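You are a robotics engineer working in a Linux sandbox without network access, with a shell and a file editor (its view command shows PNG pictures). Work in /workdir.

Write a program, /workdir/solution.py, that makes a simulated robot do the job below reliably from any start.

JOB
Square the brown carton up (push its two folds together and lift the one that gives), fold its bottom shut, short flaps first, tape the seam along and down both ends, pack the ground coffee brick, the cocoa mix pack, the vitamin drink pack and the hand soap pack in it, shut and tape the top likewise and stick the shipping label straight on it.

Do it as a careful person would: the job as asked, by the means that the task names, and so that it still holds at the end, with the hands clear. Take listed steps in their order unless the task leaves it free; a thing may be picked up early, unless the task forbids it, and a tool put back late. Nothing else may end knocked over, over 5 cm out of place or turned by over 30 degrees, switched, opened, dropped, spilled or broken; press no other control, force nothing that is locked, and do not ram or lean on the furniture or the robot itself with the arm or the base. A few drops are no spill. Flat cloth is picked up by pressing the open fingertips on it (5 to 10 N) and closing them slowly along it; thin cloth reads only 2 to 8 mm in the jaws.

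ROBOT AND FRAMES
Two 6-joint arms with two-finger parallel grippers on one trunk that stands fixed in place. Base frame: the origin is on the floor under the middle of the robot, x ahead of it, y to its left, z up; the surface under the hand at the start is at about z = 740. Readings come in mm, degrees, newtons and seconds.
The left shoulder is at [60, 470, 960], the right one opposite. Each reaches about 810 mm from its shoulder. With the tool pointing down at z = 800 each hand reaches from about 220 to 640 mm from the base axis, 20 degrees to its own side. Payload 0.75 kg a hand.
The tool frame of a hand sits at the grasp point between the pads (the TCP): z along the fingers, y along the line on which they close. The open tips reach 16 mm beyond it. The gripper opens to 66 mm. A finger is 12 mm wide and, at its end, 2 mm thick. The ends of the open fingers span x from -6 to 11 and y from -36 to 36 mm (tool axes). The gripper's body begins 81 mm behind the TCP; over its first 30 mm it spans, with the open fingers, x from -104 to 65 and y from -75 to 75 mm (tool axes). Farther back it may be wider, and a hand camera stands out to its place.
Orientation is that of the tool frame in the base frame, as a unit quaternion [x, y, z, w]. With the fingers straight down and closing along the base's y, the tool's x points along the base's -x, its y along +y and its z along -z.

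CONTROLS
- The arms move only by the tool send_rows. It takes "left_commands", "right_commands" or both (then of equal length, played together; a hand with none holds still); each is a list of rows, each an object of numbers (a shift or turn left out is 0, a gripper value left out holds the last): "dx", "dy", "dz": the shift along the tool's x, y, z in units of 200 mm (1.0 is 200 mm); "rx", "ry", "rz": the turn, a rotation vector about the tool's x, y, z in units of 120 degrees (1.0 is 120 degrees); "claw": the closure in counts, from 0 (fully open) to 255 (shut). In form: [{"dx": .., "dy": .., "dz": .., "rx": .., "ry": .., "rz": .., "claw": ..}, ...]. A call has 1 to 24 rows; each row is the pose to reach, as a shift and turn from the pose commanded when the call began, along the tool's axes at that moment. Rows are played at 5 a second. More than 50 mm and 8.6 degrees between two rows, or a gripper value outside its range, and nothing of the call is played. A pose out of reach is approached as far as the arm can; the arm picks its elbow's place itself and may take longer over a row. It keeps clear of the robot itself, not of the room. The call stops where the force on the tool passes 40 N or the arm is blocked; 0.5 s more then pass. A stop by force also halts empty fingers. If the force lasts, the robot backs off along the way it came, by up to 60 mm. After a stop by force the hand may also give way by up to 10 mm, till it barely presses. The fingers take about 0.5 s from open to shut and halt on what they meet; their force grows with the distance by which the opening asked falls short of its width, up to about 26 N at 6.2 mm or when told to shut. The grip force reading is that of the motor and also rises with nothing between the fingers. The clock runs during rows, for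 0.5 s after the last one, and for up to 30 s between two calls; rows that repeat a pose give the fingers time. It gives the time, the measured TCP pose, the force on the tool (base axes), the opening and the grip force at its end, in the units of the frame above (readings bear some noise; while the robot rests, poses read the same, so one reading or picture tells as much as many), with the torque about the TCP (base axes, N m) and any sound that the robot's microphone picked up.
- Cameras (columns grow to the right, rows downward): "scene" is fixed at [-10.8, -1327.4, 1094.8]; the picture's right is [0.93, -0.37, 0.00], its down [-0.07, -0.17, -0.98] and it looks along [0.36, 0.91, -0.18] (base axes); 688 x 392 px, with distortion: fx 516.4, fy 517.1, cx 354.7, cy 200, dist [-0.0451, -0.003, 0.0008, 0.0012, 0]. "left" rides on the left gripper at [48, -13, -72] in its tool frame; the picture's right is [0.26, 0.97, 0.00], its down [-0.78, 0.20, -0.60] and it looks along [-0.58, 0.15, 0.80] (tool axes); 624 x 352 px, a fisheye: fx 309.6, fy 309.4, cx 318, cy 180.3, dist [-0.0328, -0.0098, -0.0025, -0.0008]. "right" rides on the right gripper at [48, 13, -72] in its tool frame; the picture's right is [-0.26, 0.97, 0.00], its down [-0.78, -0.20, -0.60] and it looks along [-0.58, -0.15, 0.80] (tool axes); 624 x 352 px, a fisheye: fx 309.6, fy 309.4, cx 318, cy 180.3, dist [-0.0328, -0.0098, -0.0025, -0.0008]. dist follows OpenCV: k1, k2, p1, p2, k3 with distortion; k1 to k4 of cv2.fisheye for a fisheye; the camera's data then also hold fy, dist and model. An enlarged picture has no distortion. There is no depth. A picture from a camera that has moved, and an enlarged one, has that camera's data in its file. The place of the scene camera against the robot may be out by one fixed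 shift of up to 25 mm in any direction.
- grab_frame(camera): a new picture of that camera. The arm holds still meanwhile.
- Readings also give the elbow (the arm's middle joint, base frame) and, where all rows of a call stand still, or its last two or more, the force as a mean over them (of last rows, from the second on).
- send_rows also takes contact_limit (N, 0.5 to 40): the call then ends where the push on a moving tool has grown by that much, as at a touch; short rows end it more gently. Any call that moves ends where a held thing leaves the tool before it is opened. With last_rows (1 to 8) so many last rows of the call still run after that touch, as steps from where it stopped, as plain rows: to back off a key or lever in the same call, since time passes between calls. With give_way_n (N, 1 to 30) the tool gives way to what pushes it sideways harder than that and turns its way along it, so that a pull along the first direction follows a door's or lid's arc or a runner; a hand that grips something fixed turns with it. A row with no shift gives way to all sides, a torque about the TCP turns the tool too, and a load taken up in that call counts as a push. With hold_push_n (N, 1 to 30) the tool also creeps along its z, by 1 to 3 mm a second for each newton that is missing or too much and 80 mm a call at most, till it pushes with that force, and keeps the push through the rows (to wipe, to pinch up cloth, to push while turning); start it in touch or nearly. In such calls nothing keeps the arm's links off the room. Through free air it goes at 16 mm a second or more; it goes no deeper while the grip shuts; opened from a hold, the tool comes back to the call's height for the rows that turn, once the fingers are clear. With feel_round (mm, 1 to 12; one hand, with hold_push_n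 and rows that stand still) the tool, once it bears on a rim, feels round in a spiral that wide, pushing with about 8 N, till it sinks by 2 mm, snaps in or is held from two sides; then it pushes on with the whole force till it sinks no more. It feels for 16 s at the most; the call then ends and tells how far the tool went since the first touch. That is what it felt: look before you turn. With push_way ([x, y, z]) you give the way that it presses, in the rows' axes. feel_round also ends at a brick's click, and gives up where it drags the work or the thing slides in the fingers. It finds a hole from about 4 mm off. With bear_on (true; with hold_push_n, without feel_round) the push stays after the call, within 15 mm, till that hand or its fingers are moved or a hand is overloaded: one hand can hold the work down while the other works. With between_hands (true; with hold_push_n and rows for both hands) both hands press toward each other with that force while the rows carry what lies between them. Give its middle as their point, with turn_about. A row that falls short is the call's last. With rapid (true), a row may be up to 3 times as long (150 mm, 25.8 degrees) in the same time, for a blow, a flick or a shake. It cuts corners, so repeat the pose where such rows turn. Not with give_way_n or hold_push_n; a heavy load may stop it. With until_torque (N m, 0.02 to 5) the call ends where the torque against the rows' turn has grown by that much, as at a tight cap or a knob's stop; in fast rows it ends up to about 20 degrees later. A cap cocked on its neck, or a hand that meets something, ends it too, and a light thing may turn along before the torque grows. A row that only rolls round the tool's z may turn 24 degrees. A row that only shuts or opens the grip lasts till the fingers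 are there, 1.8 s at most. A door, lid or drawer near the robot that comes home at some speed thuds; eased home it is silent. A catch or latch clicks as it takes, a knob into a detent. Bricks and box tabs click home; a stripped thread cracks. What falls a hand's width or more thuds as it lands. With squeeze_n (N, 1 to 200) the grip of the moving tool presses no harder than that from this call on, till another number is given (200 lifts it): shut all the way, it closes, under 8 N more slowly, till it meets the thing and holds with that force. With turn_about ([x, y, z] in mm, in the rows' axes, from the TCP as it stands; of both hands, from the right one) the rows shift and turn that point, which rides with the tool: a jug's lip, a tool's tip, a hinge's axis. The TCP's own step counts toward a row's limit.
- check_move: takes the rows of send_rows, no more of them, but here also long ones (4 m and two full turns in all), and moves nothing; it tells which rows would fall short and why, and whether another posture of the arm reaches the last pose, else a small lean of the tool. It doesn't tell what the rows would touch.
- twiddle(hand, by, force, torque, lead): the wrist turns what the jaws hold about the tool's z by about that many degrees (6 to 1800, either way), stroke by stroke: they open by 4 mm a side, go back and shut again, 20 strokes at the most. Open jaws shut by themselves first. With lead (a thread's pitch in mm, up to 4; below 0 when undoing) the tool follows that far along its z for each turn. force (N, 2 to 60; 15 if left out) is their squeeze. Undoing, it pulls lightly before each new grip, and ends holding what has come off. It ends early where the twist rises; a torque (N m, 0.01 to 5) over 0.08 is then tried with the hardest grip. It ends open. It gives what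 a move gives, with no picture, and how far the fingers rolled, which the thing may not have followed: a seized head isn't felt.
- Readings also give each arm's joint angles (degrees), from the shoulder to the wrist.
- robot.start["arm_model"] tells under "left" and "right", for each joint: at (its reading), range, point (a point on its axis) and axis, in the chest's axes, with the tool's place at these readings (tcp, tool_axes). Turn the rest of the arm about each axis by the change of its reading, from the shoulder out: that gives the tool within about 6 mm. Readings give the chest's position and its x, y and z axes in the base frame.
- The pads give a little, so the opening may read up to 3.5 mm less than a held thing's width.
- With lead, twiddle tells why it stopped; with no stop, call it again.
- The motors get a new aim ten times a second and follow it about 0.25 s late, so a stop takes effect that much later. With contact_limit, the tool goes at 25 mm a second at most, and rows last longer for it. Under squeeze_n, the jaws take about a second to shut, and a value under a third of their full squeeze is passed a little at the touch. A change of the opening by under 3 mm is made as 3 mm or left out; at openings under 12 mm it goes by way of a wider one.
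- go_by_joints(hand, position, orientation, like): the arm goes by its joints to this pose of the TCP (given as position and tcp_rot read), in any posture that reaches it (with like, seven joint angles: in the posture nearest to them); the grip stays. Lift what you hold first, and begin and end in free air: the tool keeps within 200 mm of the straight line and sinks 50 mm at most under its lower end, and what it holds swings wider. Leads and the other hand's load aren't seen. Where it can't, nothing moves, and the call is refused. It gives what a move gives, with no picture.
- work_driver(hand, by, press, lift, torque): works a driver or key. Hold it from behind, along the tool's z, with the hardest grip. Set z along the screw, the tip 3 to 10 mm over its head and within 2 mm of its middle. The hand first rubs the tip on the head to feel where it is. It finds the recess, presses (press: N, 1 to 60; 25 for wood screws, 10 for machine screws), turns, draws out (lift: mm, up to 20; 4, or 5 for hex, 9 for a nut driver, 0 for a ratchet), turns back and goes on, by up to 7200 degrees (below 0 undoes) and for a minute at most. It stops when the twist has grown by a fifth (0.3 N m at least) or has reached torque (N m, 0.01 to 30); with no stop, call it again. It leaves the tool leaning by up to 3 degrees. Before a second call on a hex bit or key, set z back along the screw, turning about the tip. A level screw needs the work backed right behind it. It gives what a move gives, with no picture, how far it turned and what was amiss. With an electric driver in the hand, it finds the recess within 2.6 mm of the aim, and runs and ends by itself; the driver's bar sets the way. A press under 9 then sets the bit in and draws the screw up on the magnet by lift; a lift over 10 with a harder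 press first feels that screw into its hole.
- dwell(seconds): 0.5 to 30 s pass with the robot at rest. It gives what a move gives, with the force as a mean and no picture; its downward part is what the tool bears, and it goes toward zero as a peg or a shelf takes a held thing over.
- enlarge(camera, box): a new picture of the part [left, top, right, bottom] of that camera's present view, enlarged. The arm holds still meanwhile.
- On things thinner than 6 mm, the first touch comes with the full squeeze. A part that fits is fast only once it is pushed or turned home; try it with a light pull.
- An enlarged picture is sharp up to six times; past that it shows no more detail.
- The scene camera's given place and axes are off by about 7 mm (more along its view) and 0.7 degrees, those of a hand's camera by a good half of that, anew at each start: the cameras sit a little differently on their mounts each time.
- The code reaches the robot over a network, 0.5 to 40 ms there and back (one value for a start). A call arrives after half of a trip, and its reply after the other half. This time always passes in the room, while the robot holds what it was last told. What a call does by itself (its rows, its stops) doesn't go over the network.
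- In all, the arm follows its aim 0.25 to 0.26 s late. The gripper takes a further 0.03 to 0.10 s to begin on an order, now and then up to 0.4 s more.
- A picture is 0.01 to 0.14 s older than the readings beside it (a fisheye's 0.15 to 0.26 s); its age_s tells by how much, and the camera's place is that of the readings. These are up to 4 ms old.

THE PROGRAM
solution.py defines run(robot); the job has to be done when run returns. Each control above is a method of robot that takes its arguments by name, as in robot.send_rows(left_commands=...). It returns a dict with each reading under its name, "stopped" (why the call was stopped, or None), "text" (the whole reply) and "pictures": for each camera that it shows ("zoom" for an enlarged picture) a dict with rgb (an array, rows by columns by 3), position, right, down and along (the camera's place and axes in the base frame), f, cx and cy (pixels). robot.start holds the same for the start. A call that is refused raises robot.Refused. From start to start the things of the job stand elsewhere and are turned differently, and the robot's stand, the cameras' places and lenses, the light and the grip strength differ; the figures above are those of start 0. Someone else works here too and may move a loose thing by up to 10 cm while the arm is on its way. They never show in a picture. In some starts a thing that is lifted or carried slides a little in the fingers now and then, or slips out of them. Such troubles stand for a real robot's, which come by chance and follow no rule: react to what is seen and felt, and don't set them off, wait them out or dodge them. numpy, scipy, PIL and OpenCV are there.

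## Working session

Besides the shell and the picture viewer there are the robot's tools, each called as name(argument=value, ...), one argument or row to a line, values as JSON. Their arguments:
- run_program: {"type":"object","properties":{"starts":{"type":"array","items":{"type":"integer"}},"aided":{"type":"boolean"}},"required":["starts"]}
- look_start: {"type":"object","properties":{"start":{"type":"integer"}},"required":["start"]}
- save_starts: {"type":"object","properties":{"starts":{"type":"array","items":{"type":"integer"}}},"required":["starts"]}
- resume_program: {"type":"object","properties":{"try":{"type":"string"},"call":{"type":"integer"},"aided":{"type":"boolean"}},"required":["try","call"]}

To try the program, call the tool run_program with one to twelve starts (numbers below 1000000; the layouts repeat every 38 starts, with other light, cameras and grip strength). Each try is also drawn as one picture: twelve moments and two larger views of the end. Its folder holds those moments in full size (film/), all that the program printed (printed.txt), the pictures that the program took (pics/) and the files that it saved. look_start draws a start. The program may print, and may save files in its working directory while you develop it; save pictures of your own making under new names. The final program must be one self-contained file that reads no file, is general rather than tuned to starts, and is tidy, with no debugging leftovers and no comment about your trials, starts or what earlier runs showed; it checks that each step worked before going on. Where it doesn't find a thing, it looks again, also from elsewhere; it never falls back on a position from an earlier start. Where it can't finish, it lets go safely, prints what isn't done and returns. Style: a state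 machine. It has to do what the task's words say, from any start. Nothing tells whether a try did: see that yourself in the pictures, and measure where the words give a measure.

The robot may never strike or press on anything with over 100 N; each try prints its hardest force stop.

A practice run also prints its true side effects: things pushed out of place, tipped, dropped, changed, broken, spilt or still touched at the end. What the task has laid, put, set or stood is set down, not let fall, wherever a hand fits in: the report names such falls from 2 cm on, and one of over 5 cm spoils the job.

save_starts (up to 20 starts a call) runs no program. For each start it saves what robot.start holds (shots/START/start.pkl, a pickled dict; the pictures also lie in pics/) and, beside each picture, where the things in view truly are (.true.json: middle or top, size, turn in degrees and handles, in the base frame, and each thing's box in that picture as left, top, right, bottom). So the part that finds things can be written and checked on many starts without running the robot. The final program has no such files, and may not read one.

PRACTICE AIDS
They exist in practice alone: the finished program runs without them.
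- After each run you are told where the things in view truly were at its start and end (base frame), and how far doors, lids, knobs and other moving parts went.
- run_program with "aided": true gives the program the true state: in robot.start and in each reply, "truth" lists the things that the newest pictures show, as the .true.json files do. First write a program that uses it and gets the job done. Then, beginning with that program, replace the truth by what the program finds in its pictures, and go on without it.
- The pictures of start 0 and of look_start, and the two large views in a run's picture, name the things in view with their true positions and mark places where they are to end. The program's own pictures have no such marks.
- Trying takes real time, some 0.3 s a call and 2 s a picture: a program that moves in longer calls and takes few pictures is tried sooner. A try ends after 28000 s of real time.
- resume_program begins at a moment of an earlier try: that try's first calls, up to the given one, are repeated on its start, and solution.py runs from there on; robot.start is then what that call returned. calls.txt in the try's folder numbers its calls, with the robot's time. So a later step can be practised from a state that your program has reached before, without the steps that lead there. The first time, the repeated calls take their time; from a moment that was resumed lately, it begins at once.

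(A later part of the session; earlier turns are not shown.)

```bash
cd /workdir; cat src/e_ways.py src/f_job.py src/g_plan.py
```

```text
# ---------------------------------------------------------------------------------------------
# The poses of the hands for each piece of work
# ---------------------------------------------------------------------------------------------

END = vec(0, 0, 16)     # the end of the shut fingers, in the tool's frame
EDGE = vec(11, 0, 16)   # its edge on the camera's side


def toward_shoulder(side, point):
    return unit((SHOULDER[side] - point) * (1, 1, 0))


def pack_grip(pack, flip, lean, offset, roll=0):
    """A hand's pose on a pack, in the pack's frame. With a lean above zero the housing hangs low."""
    return pose(R=rot(Z, flip)) @ pose((offset, 0, pack.size[2] - 3), rot(X, roll) @ leant(-X, lean, X))


def top_press(side, point, lean, azimuth=0):
    """The shut fingers press on a level face, leant toward their shoulder with the camera's side down."""
    home = rot(Z, azimuth) @ toward_shoulder(side, point)
    return placed(point, leant(home, lean, home), EDGE)


def drag_ways(side, points):
    return [[top_press(side, point, lean, azimuth) for point in points]
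            for lean, azimuth in ((16, 0), (32, 0), (25, 40), (25, -40))]


def fixed_fold_stop(carton, wall, gap=0):
    """The left fingers at the fold that stays on the table; they lean out of the rising wall's way."""
    lean, height = (np.interp(wall, (25, 45, 62, 75, 90, 100), values)
                    for values in ((14, 20, 27, 35, 44, 48), (2, 2, 5, 14, 28, 36)))
    along = -Carton.LENGTH / 2 - gap + np.interp(wall, (45, 75, 90, 100), (1, 1, -3, -9))
    return carton.frame() @ placed(vec(along, 0, height), leant(-X, lean, X), EDGE)


def rising_fold_push(carton, wall, gap=0):
    """The right fingers at the fold that gives; toward the end they lean over it."""
    s, c = sincos(wall)
    lean = np.interp(wall, (45, 62, 75, 90, 100), (18, 3, -12, -26, -30))
    below = np.interp(wall, (0, 7, 75, 100), (4, 4, 8, 14))
    point = (Carton.LENGTH / 2 + Carton.WIDTH * c + gap + np.interp(wall, (25, 75, 100), (-1.5, 3, 8)), 0,
             Carton.BOARD + Carton.WIDTH * s - below)
    return carton.frame() @ placed(vec(*point), leant(X, lean, -X), EDGE)


def top_wall_press(carton, wall, height=0):
    """The left fingers press on the lying tube's upper wall, above its lower one."""
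    s, c = sincos(wall)
    point = at(carton.frame(), (15 + Carton.WIDTH * c, 0, 2 * Carton.BOARD + Carton.WIDTH * s + height))
    return top_press(LEFT, point, np.interp(wall, (100, 135), (42, 30)))


def long_flap_pinch(carton, side, angle=None):
    """The hand pinches its long flap, which stands at this angle."""
    flap = Carton.LONG_FLAP[side]
    angle = carton.values[flap] if angle is None else angle
    R = leant(X, 20, X) if side == LEFT else leant(X, 5, -X)
    return pose(at(carton.flap(flap, angle), 58 * Z), carton.flap(flap, min(angle, -14))[:3, :3] @ R)


def short_flap_pinch(carton, flap, angle):
    left = X if flap == Carton.FAR else -X
    return carton.flap(flap, angle) @ pose(18 * left + 60 * Z, leant(-left, 16, -left))


def short_flap_press(carton, flap, angle, lean, opening):
    """The outer finger's pad lies on a short flap. Returns the pose and that fingertip in the tool's frame."""
    left = X if flap == Carton.FAR else -X
    fingertip = END + opening / 2 * Y * (-1 if flap == Carton.FAR else 1)
    place = at(carton.flap(flap, angle), 16 * left + 44 * Z)
    return placed(place, short_flap_pinch(carton, flap, lean)[:3, :3], fingertip), fingertip


def short_flaps_hold(carton):
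    """The open left hand comes down on both short flaps: a fingertip on the far one, a finger's back on the near."""
    R = rot(X, -15) @ leant(-X, 30, -Y)
    fingertip = END + 34 * Y * np.sign(R[0, 1])
    return [carton.mouth() @ placed(vec(a, 36, z), R, fingertip) for a, z in ((58, 110), (58, 45), (54, 15), (47, -2))]


def long_flap_push(carton, side, angle):
    """The shut fingers push a long flap from outside."""
    R, along = (rot(Y, -15) @ leant(Y, 40, -Y), 45) if side == LEFT else (leant(-Y, 45, Y), 35)
    return placed(at(carton.flap(Carton.LONG_FLAP[side], angle), (along, -5, 58)), carton.mouth()[:3, :3] @ R, END)


def seam_span(carton, height):
    """The open left hand has a fingertip on each long flap."""
    return carton.mouth() @ placed(vec(-62, 0, height), rot(Z, -20) @ leant(-X, 38, -X), END)


def side_hold(carton, height):
    """The left hand presses on its long flap, out of the tape gun's way."""
    return carton.mouth() @ placed(vec(20, 52, height), leant(Y, 40, -Y), END)


GUN_GRIP = pose((-182, 34, -10), leant(-X, 30, X))


def gun_at(carton, along, height, tilt):
    """The gun's pose with its roller on the seam's line and its handle raised by tilt from the near side."""
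    return carton.mouth() @ pose((along, 0, height), rot(Y, tilt) @ rot(X, 90))


def wall_clamp(side, pitch, gap, rolled):
    """An open hand's fingertips at a long wall, in a frame in the carton's middle. The housing is down till rolled."""
    outward = SIGN[side] * Y
    R = leant(outward, 90 - pitch, -Z if rolled else Z)
    return placed(outward * (Carton.WIDTH / 2 + Carton.BOARD + gap + 8.5 * sincos(pitch)[0]), R, TIP)


# ---------------------------------------------------------------------------------------------
# What the robot knows of its workplace, and how it looks about
# ---------------------------------------------------------------------------------------------

# Joint angles (left, right) from which the hands' cameras look over the table, with well varied wrists.
SURVEY = (((14, 10, 110, 46, 37, 152), (49, 36, 64, 8, 73, 136)),
          ((52, 35, 67, -8, 71, 103), (-11, 9, 111, 36, 55, 132)),
          ((43, 41, 59, 29, 96, -8), (-38, 27, 99, 50, 107, 11)),
          ((2, -16, 147, 71, 57, -27), (42, 7, 109, 37, 50, 17)),
          ((74, 34, 81, -67, 93, -102), (47, 19, 104, -58, 92, -82)),
          ((65, 17, 97, -53, 23, -106), (37, -33, 160, -86, 37, -17)),
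          ((17, 37, 65, 64, 102, 57), (36, 30, 73, 37, 82, 0)),
          ((15, 5, 85, 0, 85, 15), (-8, 0, 85, 0, 80, -8)))
REST = vec(12, 0, 88, 0, 88, 12)
FURNITURE = [box(np.eye(4), (-400, 1500), (-1500, 1500), (TABLE - 200, TABLE)),     # the table
             box(np.eye(4), (-400, 182), (-700, 700), (775, 835))]                  # the robot's own platform


class Workplace:
    """The things on the table, and the means to get about between them and to measure them."""

    def __init__(self, robot):
        self.rig = Rig(robot)
        self.carton, self.gun, self.feeder = Carton(), Gun(), Feeder()
        self.packs = [Pack("ground coffee brick", "yellow", (100, 52, 40)), Pack("cocoa mix pack", "purple", (95, 52, 36)),
                      Pack("vitamin drink pack", "orange", (85, 45, 30)), Pack("hand soap pack", "green", (70, 45, 30))]
        self.near_edge = self.left_edge = None
        self.leaflet, self.seen = [], set()

    def things(self):
        return [self.carton, self.gun, self.feeder] + self.packs

    def obstacles(self, *ignored):
        carried = [arm.held.name for arm in self.rig.arms.values() if arm.held]
        return FURNITURE + self.leaflet + [b for thing in self.things() for b in thing.boxes()
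                                           if thing in self.seen and thing not in ignored and thing.name not in carried]

    def approach(self, side, ways, opening=None, step=36):
        """Travels to the beginning of the handiest of some ways, and returns that way."""
        options = [(*found, way) for way in ways if (found := self.rig[side].posture_for(way))]
        trouble = Trouble(f"the {side} arm cannot reach {ways[0][-1][:3, 3].round() if ways else 'its work'}")
        for _, q, way in sorted(options, key=lambda option: option[0])[:4]:
            try:
                self.rig.travel(side, q, self.obstacles(), opening, step)
                return way
            except Stopped:
                raise
            except Trouble as failure:
                trouble = failure
        raise trouble

    def rest(self, *sides):
        for side in sides:
            self.rig.travel(side, REST, self.obstacles())

    def gaze(self, side, target, offsets):
        """Brings a hand's camera to one of the offsets from a target, looking at it."""
        points, obstacles = skin(self.rig[side].body(OPEN), 40), self.obstacles() + self.rig[other(side)].boxes()
        tools = [pose(target + offset, aim(-offset, rot(Z, roll) @ X) @ rot(X, -14)) @ inv(nominal_mount(side))
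                 for offset in offsets for roll in range(0, 360, 30)]
        self.approach(side, [[M] for M in tools if clearance(at(M, points), obstacles, 30) > 25], OPEN)

    def look(self, *sides):
        self.rig.call("dwell", seconds=0.5)
        return [View(self.rig.picture(side), self.rig, side) for side in sides]

    def measure(self, thing, views, radii=(12, 7, 4, 3), **options):
        """Fits a thing to the views. Returns whether enough of its outline lies on their edges."""
        screens = [b for o in self.things() if o.name != thing.name and o in self.seen for b in o.boxes()]
        on_edges, in_view = fit(views, [thing], radii, screens, **options).get(thing, (0, 0))
        self.support = on_edges, in_view #DEV
        return on_edges >= max(12, 0.45 * in_view)

    def locate(self, thing, side):
        """Looks for a thing that lies on the table: where it was last seen, then from higher up and round about."""
        last, middle = thing.values.copy(), thing.middle()
        height = 300 if thing is self.carton else 220
        for aside, more in ((0 * X, 0), (0 * X, 110), (110 * Y, 60), (-110 * Y, 60), (-110 * X, 60), (110 * X, 60)):
            target = middle + aside
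            home = toward_shoulder(side, target)
            self.gaze(side, target, [(height + more) * unit(Z + slant * home) for slant in (0.15, 0.5, 0.9)])
            views = self.look(side)
            match = find(thing, views, area_round(target, 340 if thing is self.carton else 260), self.backdrop())
            if abs(wrap(thing.values[2] - last[2])) > 90 and thing.period == 180:
                thing.values = thing.reversed().values
            if match > 0.4 and self.measure(thing, views):
                self.seen.add(thing)
                return
            thing.values = last.copy()
        raise Trouble(f"the {thing.name} is not to be seen")

    def backdrop(self):
        return self.leaflet + [box(pose((740, 0, TABLE)), (0, 500), span(2000), span(100))]

    def survey(self):
        """Finds everything, and learns the errors of the arms and cameras from how the views agree."""
        rig, carton, views = self.rig, self.carton, []
        for postures in SURVEY:
            rig.swing({side: [vec(*q)] for side, q in zip(SIDES, postures)})
            views += self.look(*SIDES)
        for side in SIDES:
            rig[side].card = card_chroma([view for view in views if view.arm.side == side])
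        if find(carton, views, WHOLE_TABLE) < 0.3:
            raise Trouble("the carton is not to be seen")
        fit(views, [carton], (40, 30, 20, 12, 7, 4), calibrate=True)
        carton.values = max((carton, carton.reversed()), key=lambda twin: slit_darkness(twin, views)).values
        self.near_edge, self.left_edge, self.leaflet = table_limits(views)
        self.seen, taken = {carton}, self.backdrop()
        for thing in self.things()[1:]:
            if find(thing, views, WHOLE_TABLE, taken) > 0.25:
                self.seen.add(thing)
                taken += grown(thing.boxes(), 15)
        self.feeder.values[2] = wrap(self.feeder.values[2], 180)
        fit(views, [thing for thing in self.things() if thing in self.seen - {self.gun}], (12, 8, 5, 3, 3), calibrate=True)
        for thing in self.things():
            side = RIGHT if thing is self.gun else LEFT
            if thing not in self.seen:
                thing.values[:2] = SHOULDER[side][:2] + (400, -200 if side == LEFT else -100)
            if thing not in self.seen or thing is self.gun:
                self.locate(thing, side)


# ---------------------------------------------------------------------------------------------
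# Where on the table each piece of work is done
# ---------------------------------------------------------------------------------------------

def squaring_ways(carton):
    return [(LEFT, fixed_fold_stop(carton, wall)) for wall in (2, 100)] + \
           [(RIGHT, rising_fold_push(carton, wall)) for wall in (2, 60, 100)] + [(LEFT, top_wall_press(carton, 100, 20))]


def closing_ways(carton):
    ways = [(side, long_flap_pinch(carton, side, angle)) for side in SIDES for angle in (0, -75)]
    ways += [(RIGHT, short_flap_pinch(carton, flap, 8)) for flap in (Carton.FAR, Carton.NEAR)]
    ways += [(side, long_flap_push(carton, side, 90)) for side in SIDES]
    ways += [(LEFT, short_flaps_hold(carton)[-1]), (LEFT, seam_span(carton, 3)), (LEFT, side_hold(carton, 3))]
    return ways + [(RIGHT, gun_at(carton, *place) @ GUN_GRIP) for place in ((125, 13, 85), (-135, -50, 34))]


def footprint(carton, margin=0):
    """A box round a lying carton's outline or a standing carton's walls."""
    x = (-110, 260) if carton.lies() else span(228)
    y = span(254 if carton.lies() else 158)
    return box(carton.frame(), (x[0] - margin, x[1] + margin), (y[0] - margin, y[1] + margin), (0, 60))


class Planner(Workplace):
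    """Chooses the spots for the work, and where the packs wait meanwhile."""

    def __init__(self, robot):
        super().__init__(robot)
        self.squaring_spot = self.closing_spot = self.packing_spot = None

    def fixtures(self):
        return FURNITURE[1:] + self.leaflet + self.feeder.boxes() + self.gun.boxes()

    def awkwardness(self, ways, shapes, room=30):
        """By how many mm the hands have to stretch, and they or the carton's shapes come too near to what stands fast."""
        fixtures, hand = self.fixtures(), skin(hand_boxes(np.eye(4), SHUT), 60)
        stretch = sum(max(0, reach(side, M) - 545) for side, M in ways)
        cramp = sum(max(0, 20 - clearance(at(M, hand), fixtures, 20)) for _, M in ways)
        return stretch + 2 * cramp + 3 * sum(max(0, room - clearance(skin([shape], 30), fixtures, room)) for shape in shapes)

    def overhang(self, carton, margin):
        return max(0, self.near_edge + margin - skin([footprint(carton)], 500)[:, 0].min())

    def choose_spots(self):
        def best(preferred, xs, ys, yaws, cost):
            return min((vec(*spot) for spot in itertools.product(xs, ys, yaws)),
                       key=lambda spot: cost(spot) + 0.15 * norm((spot - preferred) * (1, 1, 3)))

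        def for_squaring(spot):
            carton = self.carton.moved(spot, "flat")
            leaning = box(carton.frame(), (-200, -110), span(254), (45, 110))
            return self.awkwardness(squaring_ways(carton), [footprint(carton), leaning]) + self.overhang(carton, -50)

        def for_closing(spot):
            tall, low = (self.carton.moved(spot, stance, 90, [0] * 4) for stance in ("upturned", "upright"))
            roller = box(low.frame(), (110, 160), span(60), (30, 100))
            return self.awkwardness(closing_ways(tall) + closing_ways(low), [footprint(low), roller]) / 2 + \
                3 * self.overhang(low, 5)

        self.squaring_spot = best((370, -125, -90), range(320, 410, 15), range(-155, -90, 15), (-100, -90, -80), for_squaring)
        self.closing_spot = best((375, -65, -18), range(330, 410, 15), range(-140, -40, 15), (-32, -25, -18, -11), for_closing)

    def slide_plan(self):
        """The places of the flat carton on its way to the squaring spot; it is turned where there is room for that."""
        carton, goal = self.carton, self.carton.moved(self.squaring_spot)
        yaw, turn = carton.values[2], wrap(goal.values[2] - carton.values[2])
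        if abs(turn) < 7:
            return [carton, carton.centred(goal.middle(), yaw)]

        def plan(middle):
            return [carton] + [carton.centred(middle, yaw + share * turn) for share in np.linspace(0, 1, 2 + int(abs(turn) / 15))]

        def cost(middle):
            presses = [(side, top_press(side, middle + SIGN[side] * 95 * Y, 32)) for side in SIDES]
            return self.awkwardness(presses, [footprint(stage) for stage in plan(middle)[1:]], 25) + \
                0.05 * norm(middle - goal.middle()) + max(0, self.near_edge + 90 - middle[0])

        return plan(min((vec(x, y, TABLE) for x in range(310, 450, 15) for y in range(-275, -150, 15)), key=cost)) + [goal]

    def work_zones(self):
        """Boxes in which no pack may lie."""
        stages = [stage.frame() for stage in self.slide_plan()]
        zones = [footprint(self.carton.moved((*M[:2, 3], yaw_of(M))), 22) for M in dense(stages, 50, 15)[1:]]
        M = flat_pose(*self.squaring_spot)
        zones += [box(M, (-185, -110), span(290), (0, 60)), box(M, (-300, -110), span(110), (0, 60))]
        return zones + [footprint(self.carton.moved(self.closing_spot, "upright"), 75)]

    def gaps(self, pack, spots, *groups):
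        """For each group of boxes, how far from them the pack would lie at each spot; last, how far within the table."""
        outline = skin(pack.boxes(vec(0, 0, 0)), 35)
        outline = outline[outline[:, 2] == outline[:, 2].max()]
        turned = {yaw: outline @ rot(Z, yaw).T for yaw in set(spots[:, 2])}
        points = np.array([turned[yaw] + (x, y, 0) for x, y, yaw in spots])
        edges = np.minimum(points[..., 0].min(1) - self.near_edge, self.left_edge - points[..., 1].max(1))
        return [np.min([distances(points, *b).min(1) for b in boxes], 0) for boxes in groups] + [edges]

    def neighbours(self, pack):
        return [b for thing in self.packs + [self.carton] if thing is not pack for b in thing.boxes()]

    def spot_costs(self, pack, spots):
        """How bad the spots are for a pack that the left hand is to take later."""
        neighbours, fixtures, edges = self.gaps(pack, spots, self.neighbours(pack), self.fixtures())
        stretch = np.linalg.norm(spots[:, :2] - SHOULDER[LEFT][:2], axis=1)
        lacks = np.array([22 - edges, 26 - neighbours, 60 - fixtures, stretch - 520, 260 - stretch])
        return np.where((edges > 2) & (neighbours > 10), (4, 3, 2, 1, 1) @ np.maximum(lacks, 0), math.inf)

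    def parking_places(self, pack):
        """Places (x, y, yaw) outside of the work zones, the best first."""
        spots = np.array(list(itertools.product(np.arange(self.near_edge + 35, 690, 15.0),
                                                np.arange(60, self.left_edge - 30, 15.0), range(0, 180, 30))))
        room = self.gaps(pack, spots, self.work_zones())[0]
        costs = self.spot_costs(pack, spots) - 0.3 * np.minimum(room, 110) + 20 * np.maximum(-room, 0)
        return [spots[i] for i in np.argsort(costs)[:25] if costs[i] < math.inf]

    def pose_cost(self, side, M, opening, *ignored):
        """How awkward it is for a hand to come down to this pose; infinite where it cannot."""
        found = self.rig[side].posture_for([backed(M, 50), M]) if reach(side, M) < 585 else None
        room = found and clearance(at(M, skin(hand_boxes(np.eye(4), opening), 12)), self.obstacles(*ignored)[1:], 25)
        return found[0] + 4 * (25 - room) if found and room > 2 else math.inf

    def grip_cost(self, pack, spot, grip):
        return self.pose_cost(LEFT, pack.frame(spot) @ grip, pack.opening(), pack)

    def next_to_park(self, waiting):
        """The pack, grip and place for the handiest move out of the work zones; None if there is none."""
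        takes = [(self.grip_cost(pack, pack.values, grip) + abs(lean) + abs(offset), pack, grip)
                 for pack in waiting for flip in (0, 180) for lean in (0, 18, -18, 30, -35) for offset in (0, 14, -14)
                 for grip in [pack_grip(pack, flip, lean, offset)]]
        places = {}
        for cost, pack, grip in sorted(takes, key=lambda take: take[0])[:12]:
            if cost < math.inf:
                if pack not in places:
                    places[pack] = self.parking_places(pack)
                puts = [(self.grip_cost(pack, spot, grip) + 4 * rank, spot)
                        for rank, place in enumerate(places[pack]) for spot in (place, place + (0, 0, 180))]
                cost, spot = min(puts, key=lambda put: put[0], default=(math.inf, None))
                if cost < math.inf:
                    return pack, grip, spot
        return None

    def nudge_plan(self, pack):
        """The hand and way that slide a pack, by its top, to where the left hand can take it better."""
        steps = np.array([length * rot(Z, angle)[:, 0] for angle in range(0, 360, 20) for length in (45, 80, 115, 150)])
        costs = self.spot_costs(pack, pack.values + steps) + 0.2 * np.linalg.norm(steps, axis=1)
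        for share in (0.25, 0.5, 0.75):
            costs[self.gaps(pack, pack.values + share * steps, self.neighbours(pack) + self.fixtures())[0] < 6] = math.inf
        for i in np.argsort(costs)[:12]:
            point, options = at(pack.frame(), pack.size[2] * Z) - 8 * unit(steps[i]), []
            for side, lean, azimuth in itertools.product(SIDES, (15, 35), (0, -50, 50, -100, 100)):
                M = top_press(side, point, lean, azimuth)
                way = [M, shift(M, steps[i])]
                options.append((sum(self.pose_cost(side, M, SHUT, pack) for M in way), side, way))
            cost, side, way = min(options, key=lambda option: option[0])
            if cost + costs[i] < math.inf:
                return side, way
        raise Trouble(f"no hand can get at the {pack.name}")
```

```bash
cd /workdir; cat src/h_job.py src/h_skills.py src/i_job.py; echo ------; cat dev/dev.py dev/exp.py dev/trial.py dev/cfg.py; echo -----; cat dev/off.py dev/draw.py
```

```text
class Job(Planner):
    pass


# ---------------------------------------------------------------------------------------------
# Handling
# ---------------------------------------------------------------------------------------------

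PACK_SQUEEZE, FULL_SQUEEZE = 12, 200


class Worker(Planner):
    """The pieces of handwork that the job is made of."""

    def withdraw(self, sides, back=25, up=30, step=15):
        """Takes hands off what they touch."""
        for side in sides:
            self.rig[side].exert()
        self.rig.move({side: self.reachable(side, shift(backed(self.rig[side].goal(), back), up * Z)) for side in sides}, step)

    def reachable(self, side, M):
        """M, or, if the arm would be stretched there, a pose that is nearer to the shoulder."""
        return shift(M, max(0, reach(side, M) - 585) * 1.1 * toward_shoulder(side, M[:3, 3]))

    def drag(self, options, force):
        """Presses the shut fingers on something and slides it along, each hand by the handiest of its ways."""
        rig = self.rig
        ways = {side: self.approach(side, [[shift(way[0], 25 * Z)] + way for way in options[side]], SHUT)[1:]
                for side in options}
        rig.settle(*ways)
        rig.move({side: way[0] for side, way in ways.items()}, 9)
        for side in ways:
            rig[side].exert(-force * Z, EDGE)
        rig.stay(ways)
        rig.move({side: way[1:] for side, way in ways.items()}, 13)
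        self.withdraw(ways, 0, 35)

    def nudge(self, pack):
        side, way = self.nudge_plan(pack)
        self.rest(other(side))
        self.drag({side: [way]}, 6)
        pack.values[:2] += (way[1] - way[0])[:2, 3]
        if side == RIGHT:
            self.rest(RIGHT)

    def take(self, pack, grip):
        """Picks a pack up with the left hand. Returns False if it no longer lies where it was seen."""
        rig, arm, last = self.rig, self.rig[LEFT], pack.values.copy()
        self.approach(LEFT, [[backed(pack.frame() @ grip, 50), pack.frame() @ grip]], pack.opening())
        if not self.measure(pack, self.look(LEFT), (14, 8, 4, 3)) or norm(pack.values - last) > 12:
            pack.values = last
            return False
        M = pack.frame() @ grip
        rig.move({LEFT: backed(M, 27)}, 15)
        rig.settle(LEFT)
        rig.move({LEFT: M}, 9)
        rig.grip(LEFT, SHUT, squeeze_n=PACK_SQUEEZE)
        if not pack.size[1] - 6 < arm.width < pack.size[1] + 3:
            raise Trouble(f"the {pack.name} is not in the jaws")
        arm.held = Held(pack, arm)
        arm.held.centre()
        rig.move({LEFT: self.reachable(LEFT, shift(M, 55 * Z))}, 14)
        return True

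    def set_down(self, pack, M, height=55):
        """Lowers the pack in the left hand till its frame is at M, and lets go of it."""
        rig, arm = self.rig, self.rig[LEFT]
        hand = arm.held.hand_for(M)
        self.approach(LEFT, [[shift(hand, height * Z), hand]], step=28)
        rig.settle(LEFT)
        if not self.measure(arm.held, self.look(LEFT), (12, 7, 4, 3)):
            arm.held.values[:] = 0
        hand = arm.held.hand_for(M)
        rig.move({LEFT: shift(hand, 15 * Z)}, 15)
        rig.settle(LEFT)
        rig.move({LEFT: shift(hand, -Z)}, 6)
        self.release(pack, pack.opening())

    def release(self, thing, opening):
        arm = self.rig[RIGHT if thing is self.gun else LEFT]
        M = arm.held.frame()
        thing.values = vec(*M[:2, 3], yaw_of(M))
        self.rig.grip(arm.side, opening, 3, squeeze_n=FULL_SQUEEZE)
        arm.held = None
        self.withdraw([arm.side], 50, 0)

    def open_up(self, force):
        """Pushes the lying carton's folds together, lifts the one that gives, and leans the walls over as far as they go."""
        rig, carton = self.rig, self.carton
        first = 2 if carton.stance == "flat" else carton.values[Carton.WALL]
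        walls = [first] + [wall for wall in (7, 14, 25, 35, 45, 54, 62, 69, 75, 83, 90, 100) if wall > first + 4]

        def hands(wall, gap=0):
            return {LEFT: fixed_fold_stop(carton, wall, gap), RIGHT: rising_fold_push(carton, wall, gap)}

        def squeeze(push):
            for side in SIDES:
                rig[side].exert(SIGN[side] * push * carton.frame()[:3, 0] - (side == LEFT) * 2 * Z, EDGE)

        for side in SIDES:
            self.approach(side, [[shift(hands(first, 14)[side], 30 * Z)] + [hands(wall)[side] for wall in walls]], SHUT)
        rig.move({side: shift(M, 6 * Z) for side, M in hands(first, 12).items()}, 12)
        rig.settle(*SIDES, within=1)
        rig.move({side: [hands(first, 8)[side], hands(first)[side]] for side in SIDES}, 5)
        for wall in walls:
            if wall == 2:
                squeeze(force / 2)
                rig.stay(SIDES, 2)
            squeeze(np.interp(wall, (7, 14, 25, 45, 100), (force, 0.75 * force, 0.5 * force, 5, 3)))
            rig.move(hands(wall), 7)
            if wall == 45 and norm(at(rig[LEFT].tool(), EDGE) - at(rig[RIGHT].tool(), EDGE)) > 358:
                rig.move({side: [hands(wall)[side] for wall in (25, 4)] for side in SIDES}, 12)
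                raise Trouble("the carton did not open")
        self.lean_over()

    def lean_over(self):
        rig, carton = self.rig, self.carton
        rig[LEFT].exert()
        way = [top_wall_press(carton, wall) for wall in (100, 110, 120, 128, 135)]
        stop = fixed_fold_stop(carton, 100, 25)
        rig.move({LEFT: [stop, shift(stop, 140 * Z), shift(way[0], 25 * Z)]}, 28)
        rig[LEFT].exert(-6 * Z, EDGE)
        rig.move({LEFT: way[0]}, 9)
        rig[RIGHT].exert()
        rig.move({RIGHT: shift(rising_fold_push(carton, 100, 45), 40 * Z)}, 20)
        rig[LEFT].exert(-9 * Z - 2 * carton.frame()[:3, 0], EDGE)
        rig.move({LEFT: way[1:]}, 9)
        rig[LEFT].exert()
        rig.move({LEFT: [top_wall_press(carton, wall, height) for wall, height in ((120, 0), (105, 2), (92, 8), (90, 35))]}, 14)


# ---------------------------------------------------------------------------------------------
# The state machine
# ---------------------------------------------------------------------------------------------

class State(Enum):
    LOOK_ROUND = auto()
    MAKE_ROOM = auto()
    SLIDE_CARTON = auto()
    SQUARE_UP = auto()
    STAND_UP = auto()
    DONE = auto()


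class Job(Worker):
    """Each state has a method of its name, which returns the next state."""

    def __init__(self, robot):
        super().__init__(robot)
        self.state, self.visits = State.LOOK_ROUND, Counter()

    def run(self):
        while self.state is not State.DONE:
            self.visits[self.state] += 1
            self.state = self.step()

    def step(self):
        return getattr(self, self.state.name.lower())()

    def look_round(self):
        for side in SIDES:
            self.rig.wake(side)
        self.survey()
        self.choose_spots()
        self.rest(RIGHT)
        return State.MAKE_ROOM

    def make_room(self):
        zones = self.work_zones()
        waiting = [pack for pack in self.packs if clearance(skin(pack.boxes(), 15), zones) < -6]
        if not waiting:
            self.rest(LEFT)
            return State.SLIDE_CARTON
        move = self.next_to_park(waiting)
        if move is None:
            self.nudge(waiting[0])
            self.locate(waiting[0], LEFT)
        elif self.take(*move[:2]):
            self.set_down(move[0], move[0].frame(move[2]))
        else:
            self.locate(move[0], LEFT)
        return State.MAKE_ROOM

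    def slide_carton(self):
        carton = self.carton
        self.locate(carton, RIGHT)
        stages = self.slide_plan()
        middle = carton.middle()
        if len(stages) == 2 and norm(stages[1].values[:2] - carton.values[:2]) < 12:
            return State.SQUARE_UP
        if len(stages) == 2 or norm(stages[1].middle() - middle) > 35:
            self.drag({RIGHT: drag_ways(RIGHT, [at(stage.frame(), (10, 0, 8)) for stage in stages[:2]])}, 8)
            carton.values = stages[1].values
        else:
            stages = stages[:-1][:6]
            across = rot(Z, -wrap(stages[-1].values[2] - carton.values[2]) / 2) @ Y
            points = {side: at(inv(carton.frame()), (middle + SIGN[side] * 95 * across) * (1, 1, 0) + (TABLE + 8) * Z)
                      for side in SIDES}
            self.drag({side: drag_ways(side, [at(stage.frame(), points[side]) for stage in stages]) for side in SIDES}, 8)
            carton.values = stages[-1].values
            self.rest(LEFT)
        return State.SLIDE_CARTON

    def square_up(self):
        self.open_up(18)
        return State.DONE
------
from exp import *
import cfg
def true_place(T,t):
    if isinstance(t,Pack): a=T[t.name]; return vec(*a['centre'][:2],a['yaw'])
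    if isinstance(t,Carton): a=T['brown carton']; return vec(*a['centre'][:2],a['yaw'])
    if isinstance(t,Feeder): a=T['shipping label']; return vec(*a['centre'][:2],a['yaw']+90)
    a=T['red tape gun']; return vec(*at(flat_pose(*a['centre'][:2],a['yaw']),[142,-51,0])[:2],a['yaw'])
def i_(v): return str(np.round(v).astype(int).tolist()).replace(' ','')
class DevRig(Rig):
    def send(s,steps,options):
        try: Rig.send(s,steps,options)
        finally: DevRig.job.trace(steps)
class Dev(Job):
    def say(s,*a): print(f'  {s.rig.robot.n}',*a,flush=True)
    def look(s,*sides):
        spy=s.rig.robot; V=Job.look(s,*sides)
        meta=[dict(side=v.arm.side,png=cv2.imencode('.png',spy.pics[v.arm.side]['rgb'])[1],f=v.focus[0],fy=v.focus[1],cx=v.middle[0],cy=v.middle[1],dist=v.distortion[-2::-1]) for i,v in enumerate(V)]
        os.makedirs('looks',exist_ok=True); pickle.dump((snapshot(s),meta),open(f'looks/{spy.n:04d}.pkl','wb')); return V
    def measure(s,thing,views,*a,**k):
        v0=thing.values.copy(); ok=Job.measure(s,thing,views,*a,**k); T=s.rig.robot.truth; e=''
        try:
            if isinstance(thing,Held): e='err'+i_(at(thing.frame(),at(inv(thing.thing.frame()),thing.thing.middle()))-T[thing.name.replace('tape gun','red tape gun')]['centre'])
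            elif isinstance(thing,Carton) and thing.stance!='flat': e=s.true_carton()
            else: d=thing.values[:3]-true_place(T,thing); d[2]=wrap(d[2],180); e='err'+i_(d)
        except KeyError: pass
        s.say('see',thing.name[:6],('' if ok else 'BAD ')+'%d/%d'%s.support,i_(thing.values),'by',i_(thing.values-v0),e); return ok
    def true_carton(s):
        T=s.rig.robot.truth; a=T.get('brown carton')
        if not a: return ''
        o=f"T{i_(a['centre'])} yaw {a['yaw']:.0f} tilt {a['tilt']:.0f} "
        o+=' '.join(f"{n.split()[2][0]}{n.split()[3][0].upper()}{v['now']:.0f}" for n,v in sorted(T.items()) if 'now' in v and n.startswith('brown') and abs(v['now'])>.9 and ('wall' not in n or 'left' in n))
        return o
    def trace(s,steps):
        spy=s.rig.robot
        if s.state.name not in cfg.TRACE: return
        if cfg.PICS:
            r=spy.enlarge(camera='scene',box=cfg.PICS); cv2.imwrite(f'v_{spy.n:04d}.png',r['pictures']['zoom']['rgb'][...,::-1])
        F=inv(s.carton.frame() if s.carton.lies() else s.carton.mouth()); o=''
        for k in steps: a=s.rig[k]; o+=f"{k[0]}{i_(at(F@a.tool(),END))} lag{i_(F[:3,:3]@a.lag())} F{i_(F[:3,:3]@a.force)} w{a.width:.0f} "
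        s.say(o,s.true_carton())
    def step(s):
        DevRig.job=s; s.rig.__class__=DevRig
        spy=s.rig.robot; os.makedirs('ck',exist_ok=True); open(f'ck/{spy.n:04d}_{s.state.name}_t{spy.clock:.0f}.pkl','wb').write(snapshot(s))
        print(f'{spy.n} t={spy.clock:.0f} {s.state.name}',flush=True)
        if s.state.name in cfg.STOP and spy.n!=s.first: raise SystemError('stop')
        return Job.step(s)
    def open_up(s,f):
        try: Job.open_up(s,f)
        finally: s.rig.picture(LEFT); s.say('squared',s.true_carton())
    def lean_over(s): s.rig.picture(LEFT); s.say('at100',s.true_carton(),*[i_(s.rig[k].lag()) for k in SIDES]); Job.lean_over(s)
def run(robot):
    if robot.start.get('clock',0)>0:
        def d(f):
            if abs(int(f.split('_t')[-1][:-4])-robot.start['clock'])>4: return 1e9
            j=pickle.load(open(f,'rb'))[0]; return round(sum(norm(j.rig[k].reported[:3,3]-robot.start[k+'_position']) for k in SIDES),1) if 'left_position' in robot.start else 0
        f=min(sorted(glob.glob('/workdir/runs/*/ck/*'),reverse=True),key=d); j,truth=pickle.load(open(f,'rb')); print(d(f),end=' ')
        if d(f)>8: raise Exception('no checkpoint')
        print('from',f); j.rig.robot=Spy(robot,int(f.split('/')[-1][:4]),truth); j.visits.clear()
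    else: j=Dev(Spy(robot))
    j.first=j.rig.robot.n
    try: j.run()
    except SystemError: pass
import trial
if hasattr(trial,'patch'): trial.patch(Dev)
"""Practice harness round job.Job: checkpoints, logs of the views, comparison with the truth."""
import pickle, time, os, glob, importlib
import job
from job import *
np.set_printoptions(precision=1,suppress=True,linewidth=190)
class Spy:
    def __init__(s,robot,n=0,truth=None):
        s.robot=robot; s.n=n; s.start=robot.start; s.Refused=robot.Refused; s.truth=truth or {}; s.fresh=set(); s.pics={}; s.clock=robot.start.get('clock',0); s.note(robot.start)
    def note(s,r):
        if 'truth' in r:
            for t in r['truth']: s.truth[t['name']]=t
            s.fresh={t['name'] for t in r['truth']}
        s.clock=r.get('clock',s.clock)
    def __getattr__(s,name):
        def f(**kw):
            s.n+=1; r=getattr(s.robot,name)(**kw); s.note(r); s.pics.update(r.get('pictures') or {})
            for l in r['text'].split('\n'):
                if l.startswith(('stopped','heard')) or 'out of reach' in l or 'itself' in l: print(f'   ! {s.n} {l[:130]}')
            return r
        return f
def snapshot(j):
    spy=j.rig.robot; j.rig.robot=None; b=pickle.dumps((j,spy.truth)); j.rig.robot=spy; return b
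def run(robot):
    import dev
    dev.run(robot)
from exp import *
def patch(Dev):
    def square_up(s):
        rig,c=s.rig,s.carton; F=c.frame(); u=F[:3,0]; wall=lambda: s.rig.robot.truth['brown carton left wall']['now']
        L=lambda g,z,lean=13: F@placed(vec(-110-g,0,z),leant(-X,lean,X),EDGE); R=lambda g,z: F@placed(vec(260+g,0,z),leant(X,18,-X),EDGE)
        s.approach(LEFT,[[L(12,30),L(0,3)]],SHUT); s.approach(RIGHT,[[R(12,30),R(0,3)]],SHUT)
        rig.move({LEFT:L(7,10),RIGHT:R(10,10)},12); rig.settle(*SIDES,within=1); rig.picture(LEFT)
        for k in SIDES: rig[k].exert(-5*Z,EDGE)
        rig.move({LEFT:L(6,2),RIGHT:R(10,3)},4); z0={k:at(inv(F)@rig[k].tool(),EDGE)[2] for k in SIDES}; print('touch',z0,rig[LEFT].force,rig[RIGHT].force)
        rig.move({LEFT:L(0,2)},3)
        for hr in (0,2,4,6,7.5,4):
            rig[RIGHT].exert(); rig[LEFT].exert(-5*Z,EDGE)
            rig.move({RIGHT:R(6,z0[RIGHT]+hr)},4)
            if hr: rig.settle(RIGHT,within=.6)
            rig.move({RIGHT:R(0,z0[RIGHT]+hr)},3); o=f'{hr} w{wall():.1f} '
            for f in (5,9,13,17,21):
                for k in SIDES: rig[k].exert(SIGN[k]*f*u-5*(k==LEFT)*Z,EDGE)
                if f==5: rig.stay(SIDES); o+=str([at(inv(F)@rig[k].tool(),EDGE).round(1)-(0,0,z0[k]) for k in SIDES])
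                rig.move({LEFT:L(0,2),RIGHT:R(0,z0[RIGHT]+hr+7)},4); o+=f' | {f}: w{wall():.1f} F{rig[LEFT].force@u:.0f},{rig[RIGHT].force@u:.0f} z{at(inv(F)@rig[LEFT].tool(),EDGE)[2]-z0[LEFT]:.0f},{at(inv(F)@rig[RIGHT].tool(),EDGE)[2]-z0[RIGHT]:.0f}'
                if wall()>4: break
            print(o)
            rig[RIGHT].exert(); rig[LEFT].exert(-5*Z,EDGE)
            rig.move({LEFT:L(0,2),RIGHT:[R(0,z0[RIGHT]+hr),R(8,z0[RIGHT]+hr),R(8,35),R(-25,35)]},12)
            rig[RIGHT].exert(-10*Z,EDGE); rig.move({RIGHT:R(-25,12)},8); rig[RIGHT].exert(); rig.move({RIGHT:[R(-25,35),R(10,35),R(10,12)]},12)
        return State.DONE
    Dev.square_up=square_up
STOP=(); TRACE=(); PICS=None
-----
"""offline helpers"""
import sys; sys.path.insert(0,'/workdir/dev')
from draw import *
import dev, pickle, glob, time, os
np.set_printoptions(precision=1,suppress=True,linewidth=190)
def look(f,rig=None):
    b,meta=pickle.load(open(f,'rb')); j,truth=pickle.loads(b); d=os.path.dirname(os.path.dirname(f)); V=[]
    if rig is not None:
        for k in SIDES: rig[k].q=j.rig[k].q; rig[k].width=j.rig[k].width; rig[k].opening=j.rig[k].opening; rig[k].held=j.rig[k].held
    for m in meta:
        V.append(View(dict(m,rgb=cv2.imdecode(m['png'],1)),rig or j.rig,m['side']))
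    return j,truth,V
def survey(d,n=8):
    F=sorted(glob.glob(f'/workdir/runs/{d}/looks/*.pkl'))[:n]; j,T,V=look(F[0])
    for f in F[1:]: _,T,v=look(f,j.rig); V+=v
    for k in SIDES: j.rig[k].card=card_chroma([v for v in V if v.arm.side==k])
    return j,T,V
from dev import true_place, i_
from job import *
from PIL import Image
def overlay(view,things,scale=1,screens=(),radius=4,plain=0,tint=None):
    im=view.rgb.copy()
    if tint: im=im*.4+view.tint(tint)[...,None]*150
    im[cv2.Canny(view.free.astype(np.uint8)*255,1,2)>0]=(0,0,255)
    im=cv2.resize(im.clip(0,255).astype(np.uint8),None,fx=scale,fy=scale,interpolation=cv2.INTER_CUBIC)
    for t in things:
        o=Outline(view,t,[b for u in things if u is not t for b in u.boxes()]+list(screens))
        if len(o.pixels)<4: continue
        off,ok=o.edges(radius,plain)
        for p,d,k in zip(o.pixels,off,ok): cv2.circle(im,tuple(int(x) for x in np.round((p+.5)*scale-.5)),1,(0,255,0) if k and abs(d)<1.5 else (255,0,255),-1)
    return im
def sheet(ims,cols,f='/workdir/pics/s.png',scale=1):
    ims=list(ims); ims+=[0*ims[0]]*(-len(ims)%cols); im=np.vstack([np.hstack(ims[i:i+cols]) for i in range(0,len(ims),cols)])
    Image.fromarray(cv2.resize(im,None,fx=scale,fy=scale,interpolation=cv2.INTER_AREA)).save(f)
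def ortho(views,z,screens=()):
    P=np.stack(np.meshgrid(np.arange(1000,50,-4.),np.arange(800,-1000,-4.),[z],indexing='ij'),-1)[:,:,0]; S=[]
    for v in views:
        c=sample(v.rgb,v.project(P)); c[~v.sees(P.reshape(-1,3),screens).reshape(P.shape[:2])]=np.nan; S.append(c)
    import warnings
    with warnings.catch_warnings():
        warnings.simplefilter('ignore'); im=np.nan_to_num(np.nanmedian(S,0)).astype(np.uint8)
    for x in range(100,1000,100): im[(1000-x)//4,::4]=255
    for y in range(-900,800,100): im[::4 if y else 1,(800-y)//4]=255
    return im
```

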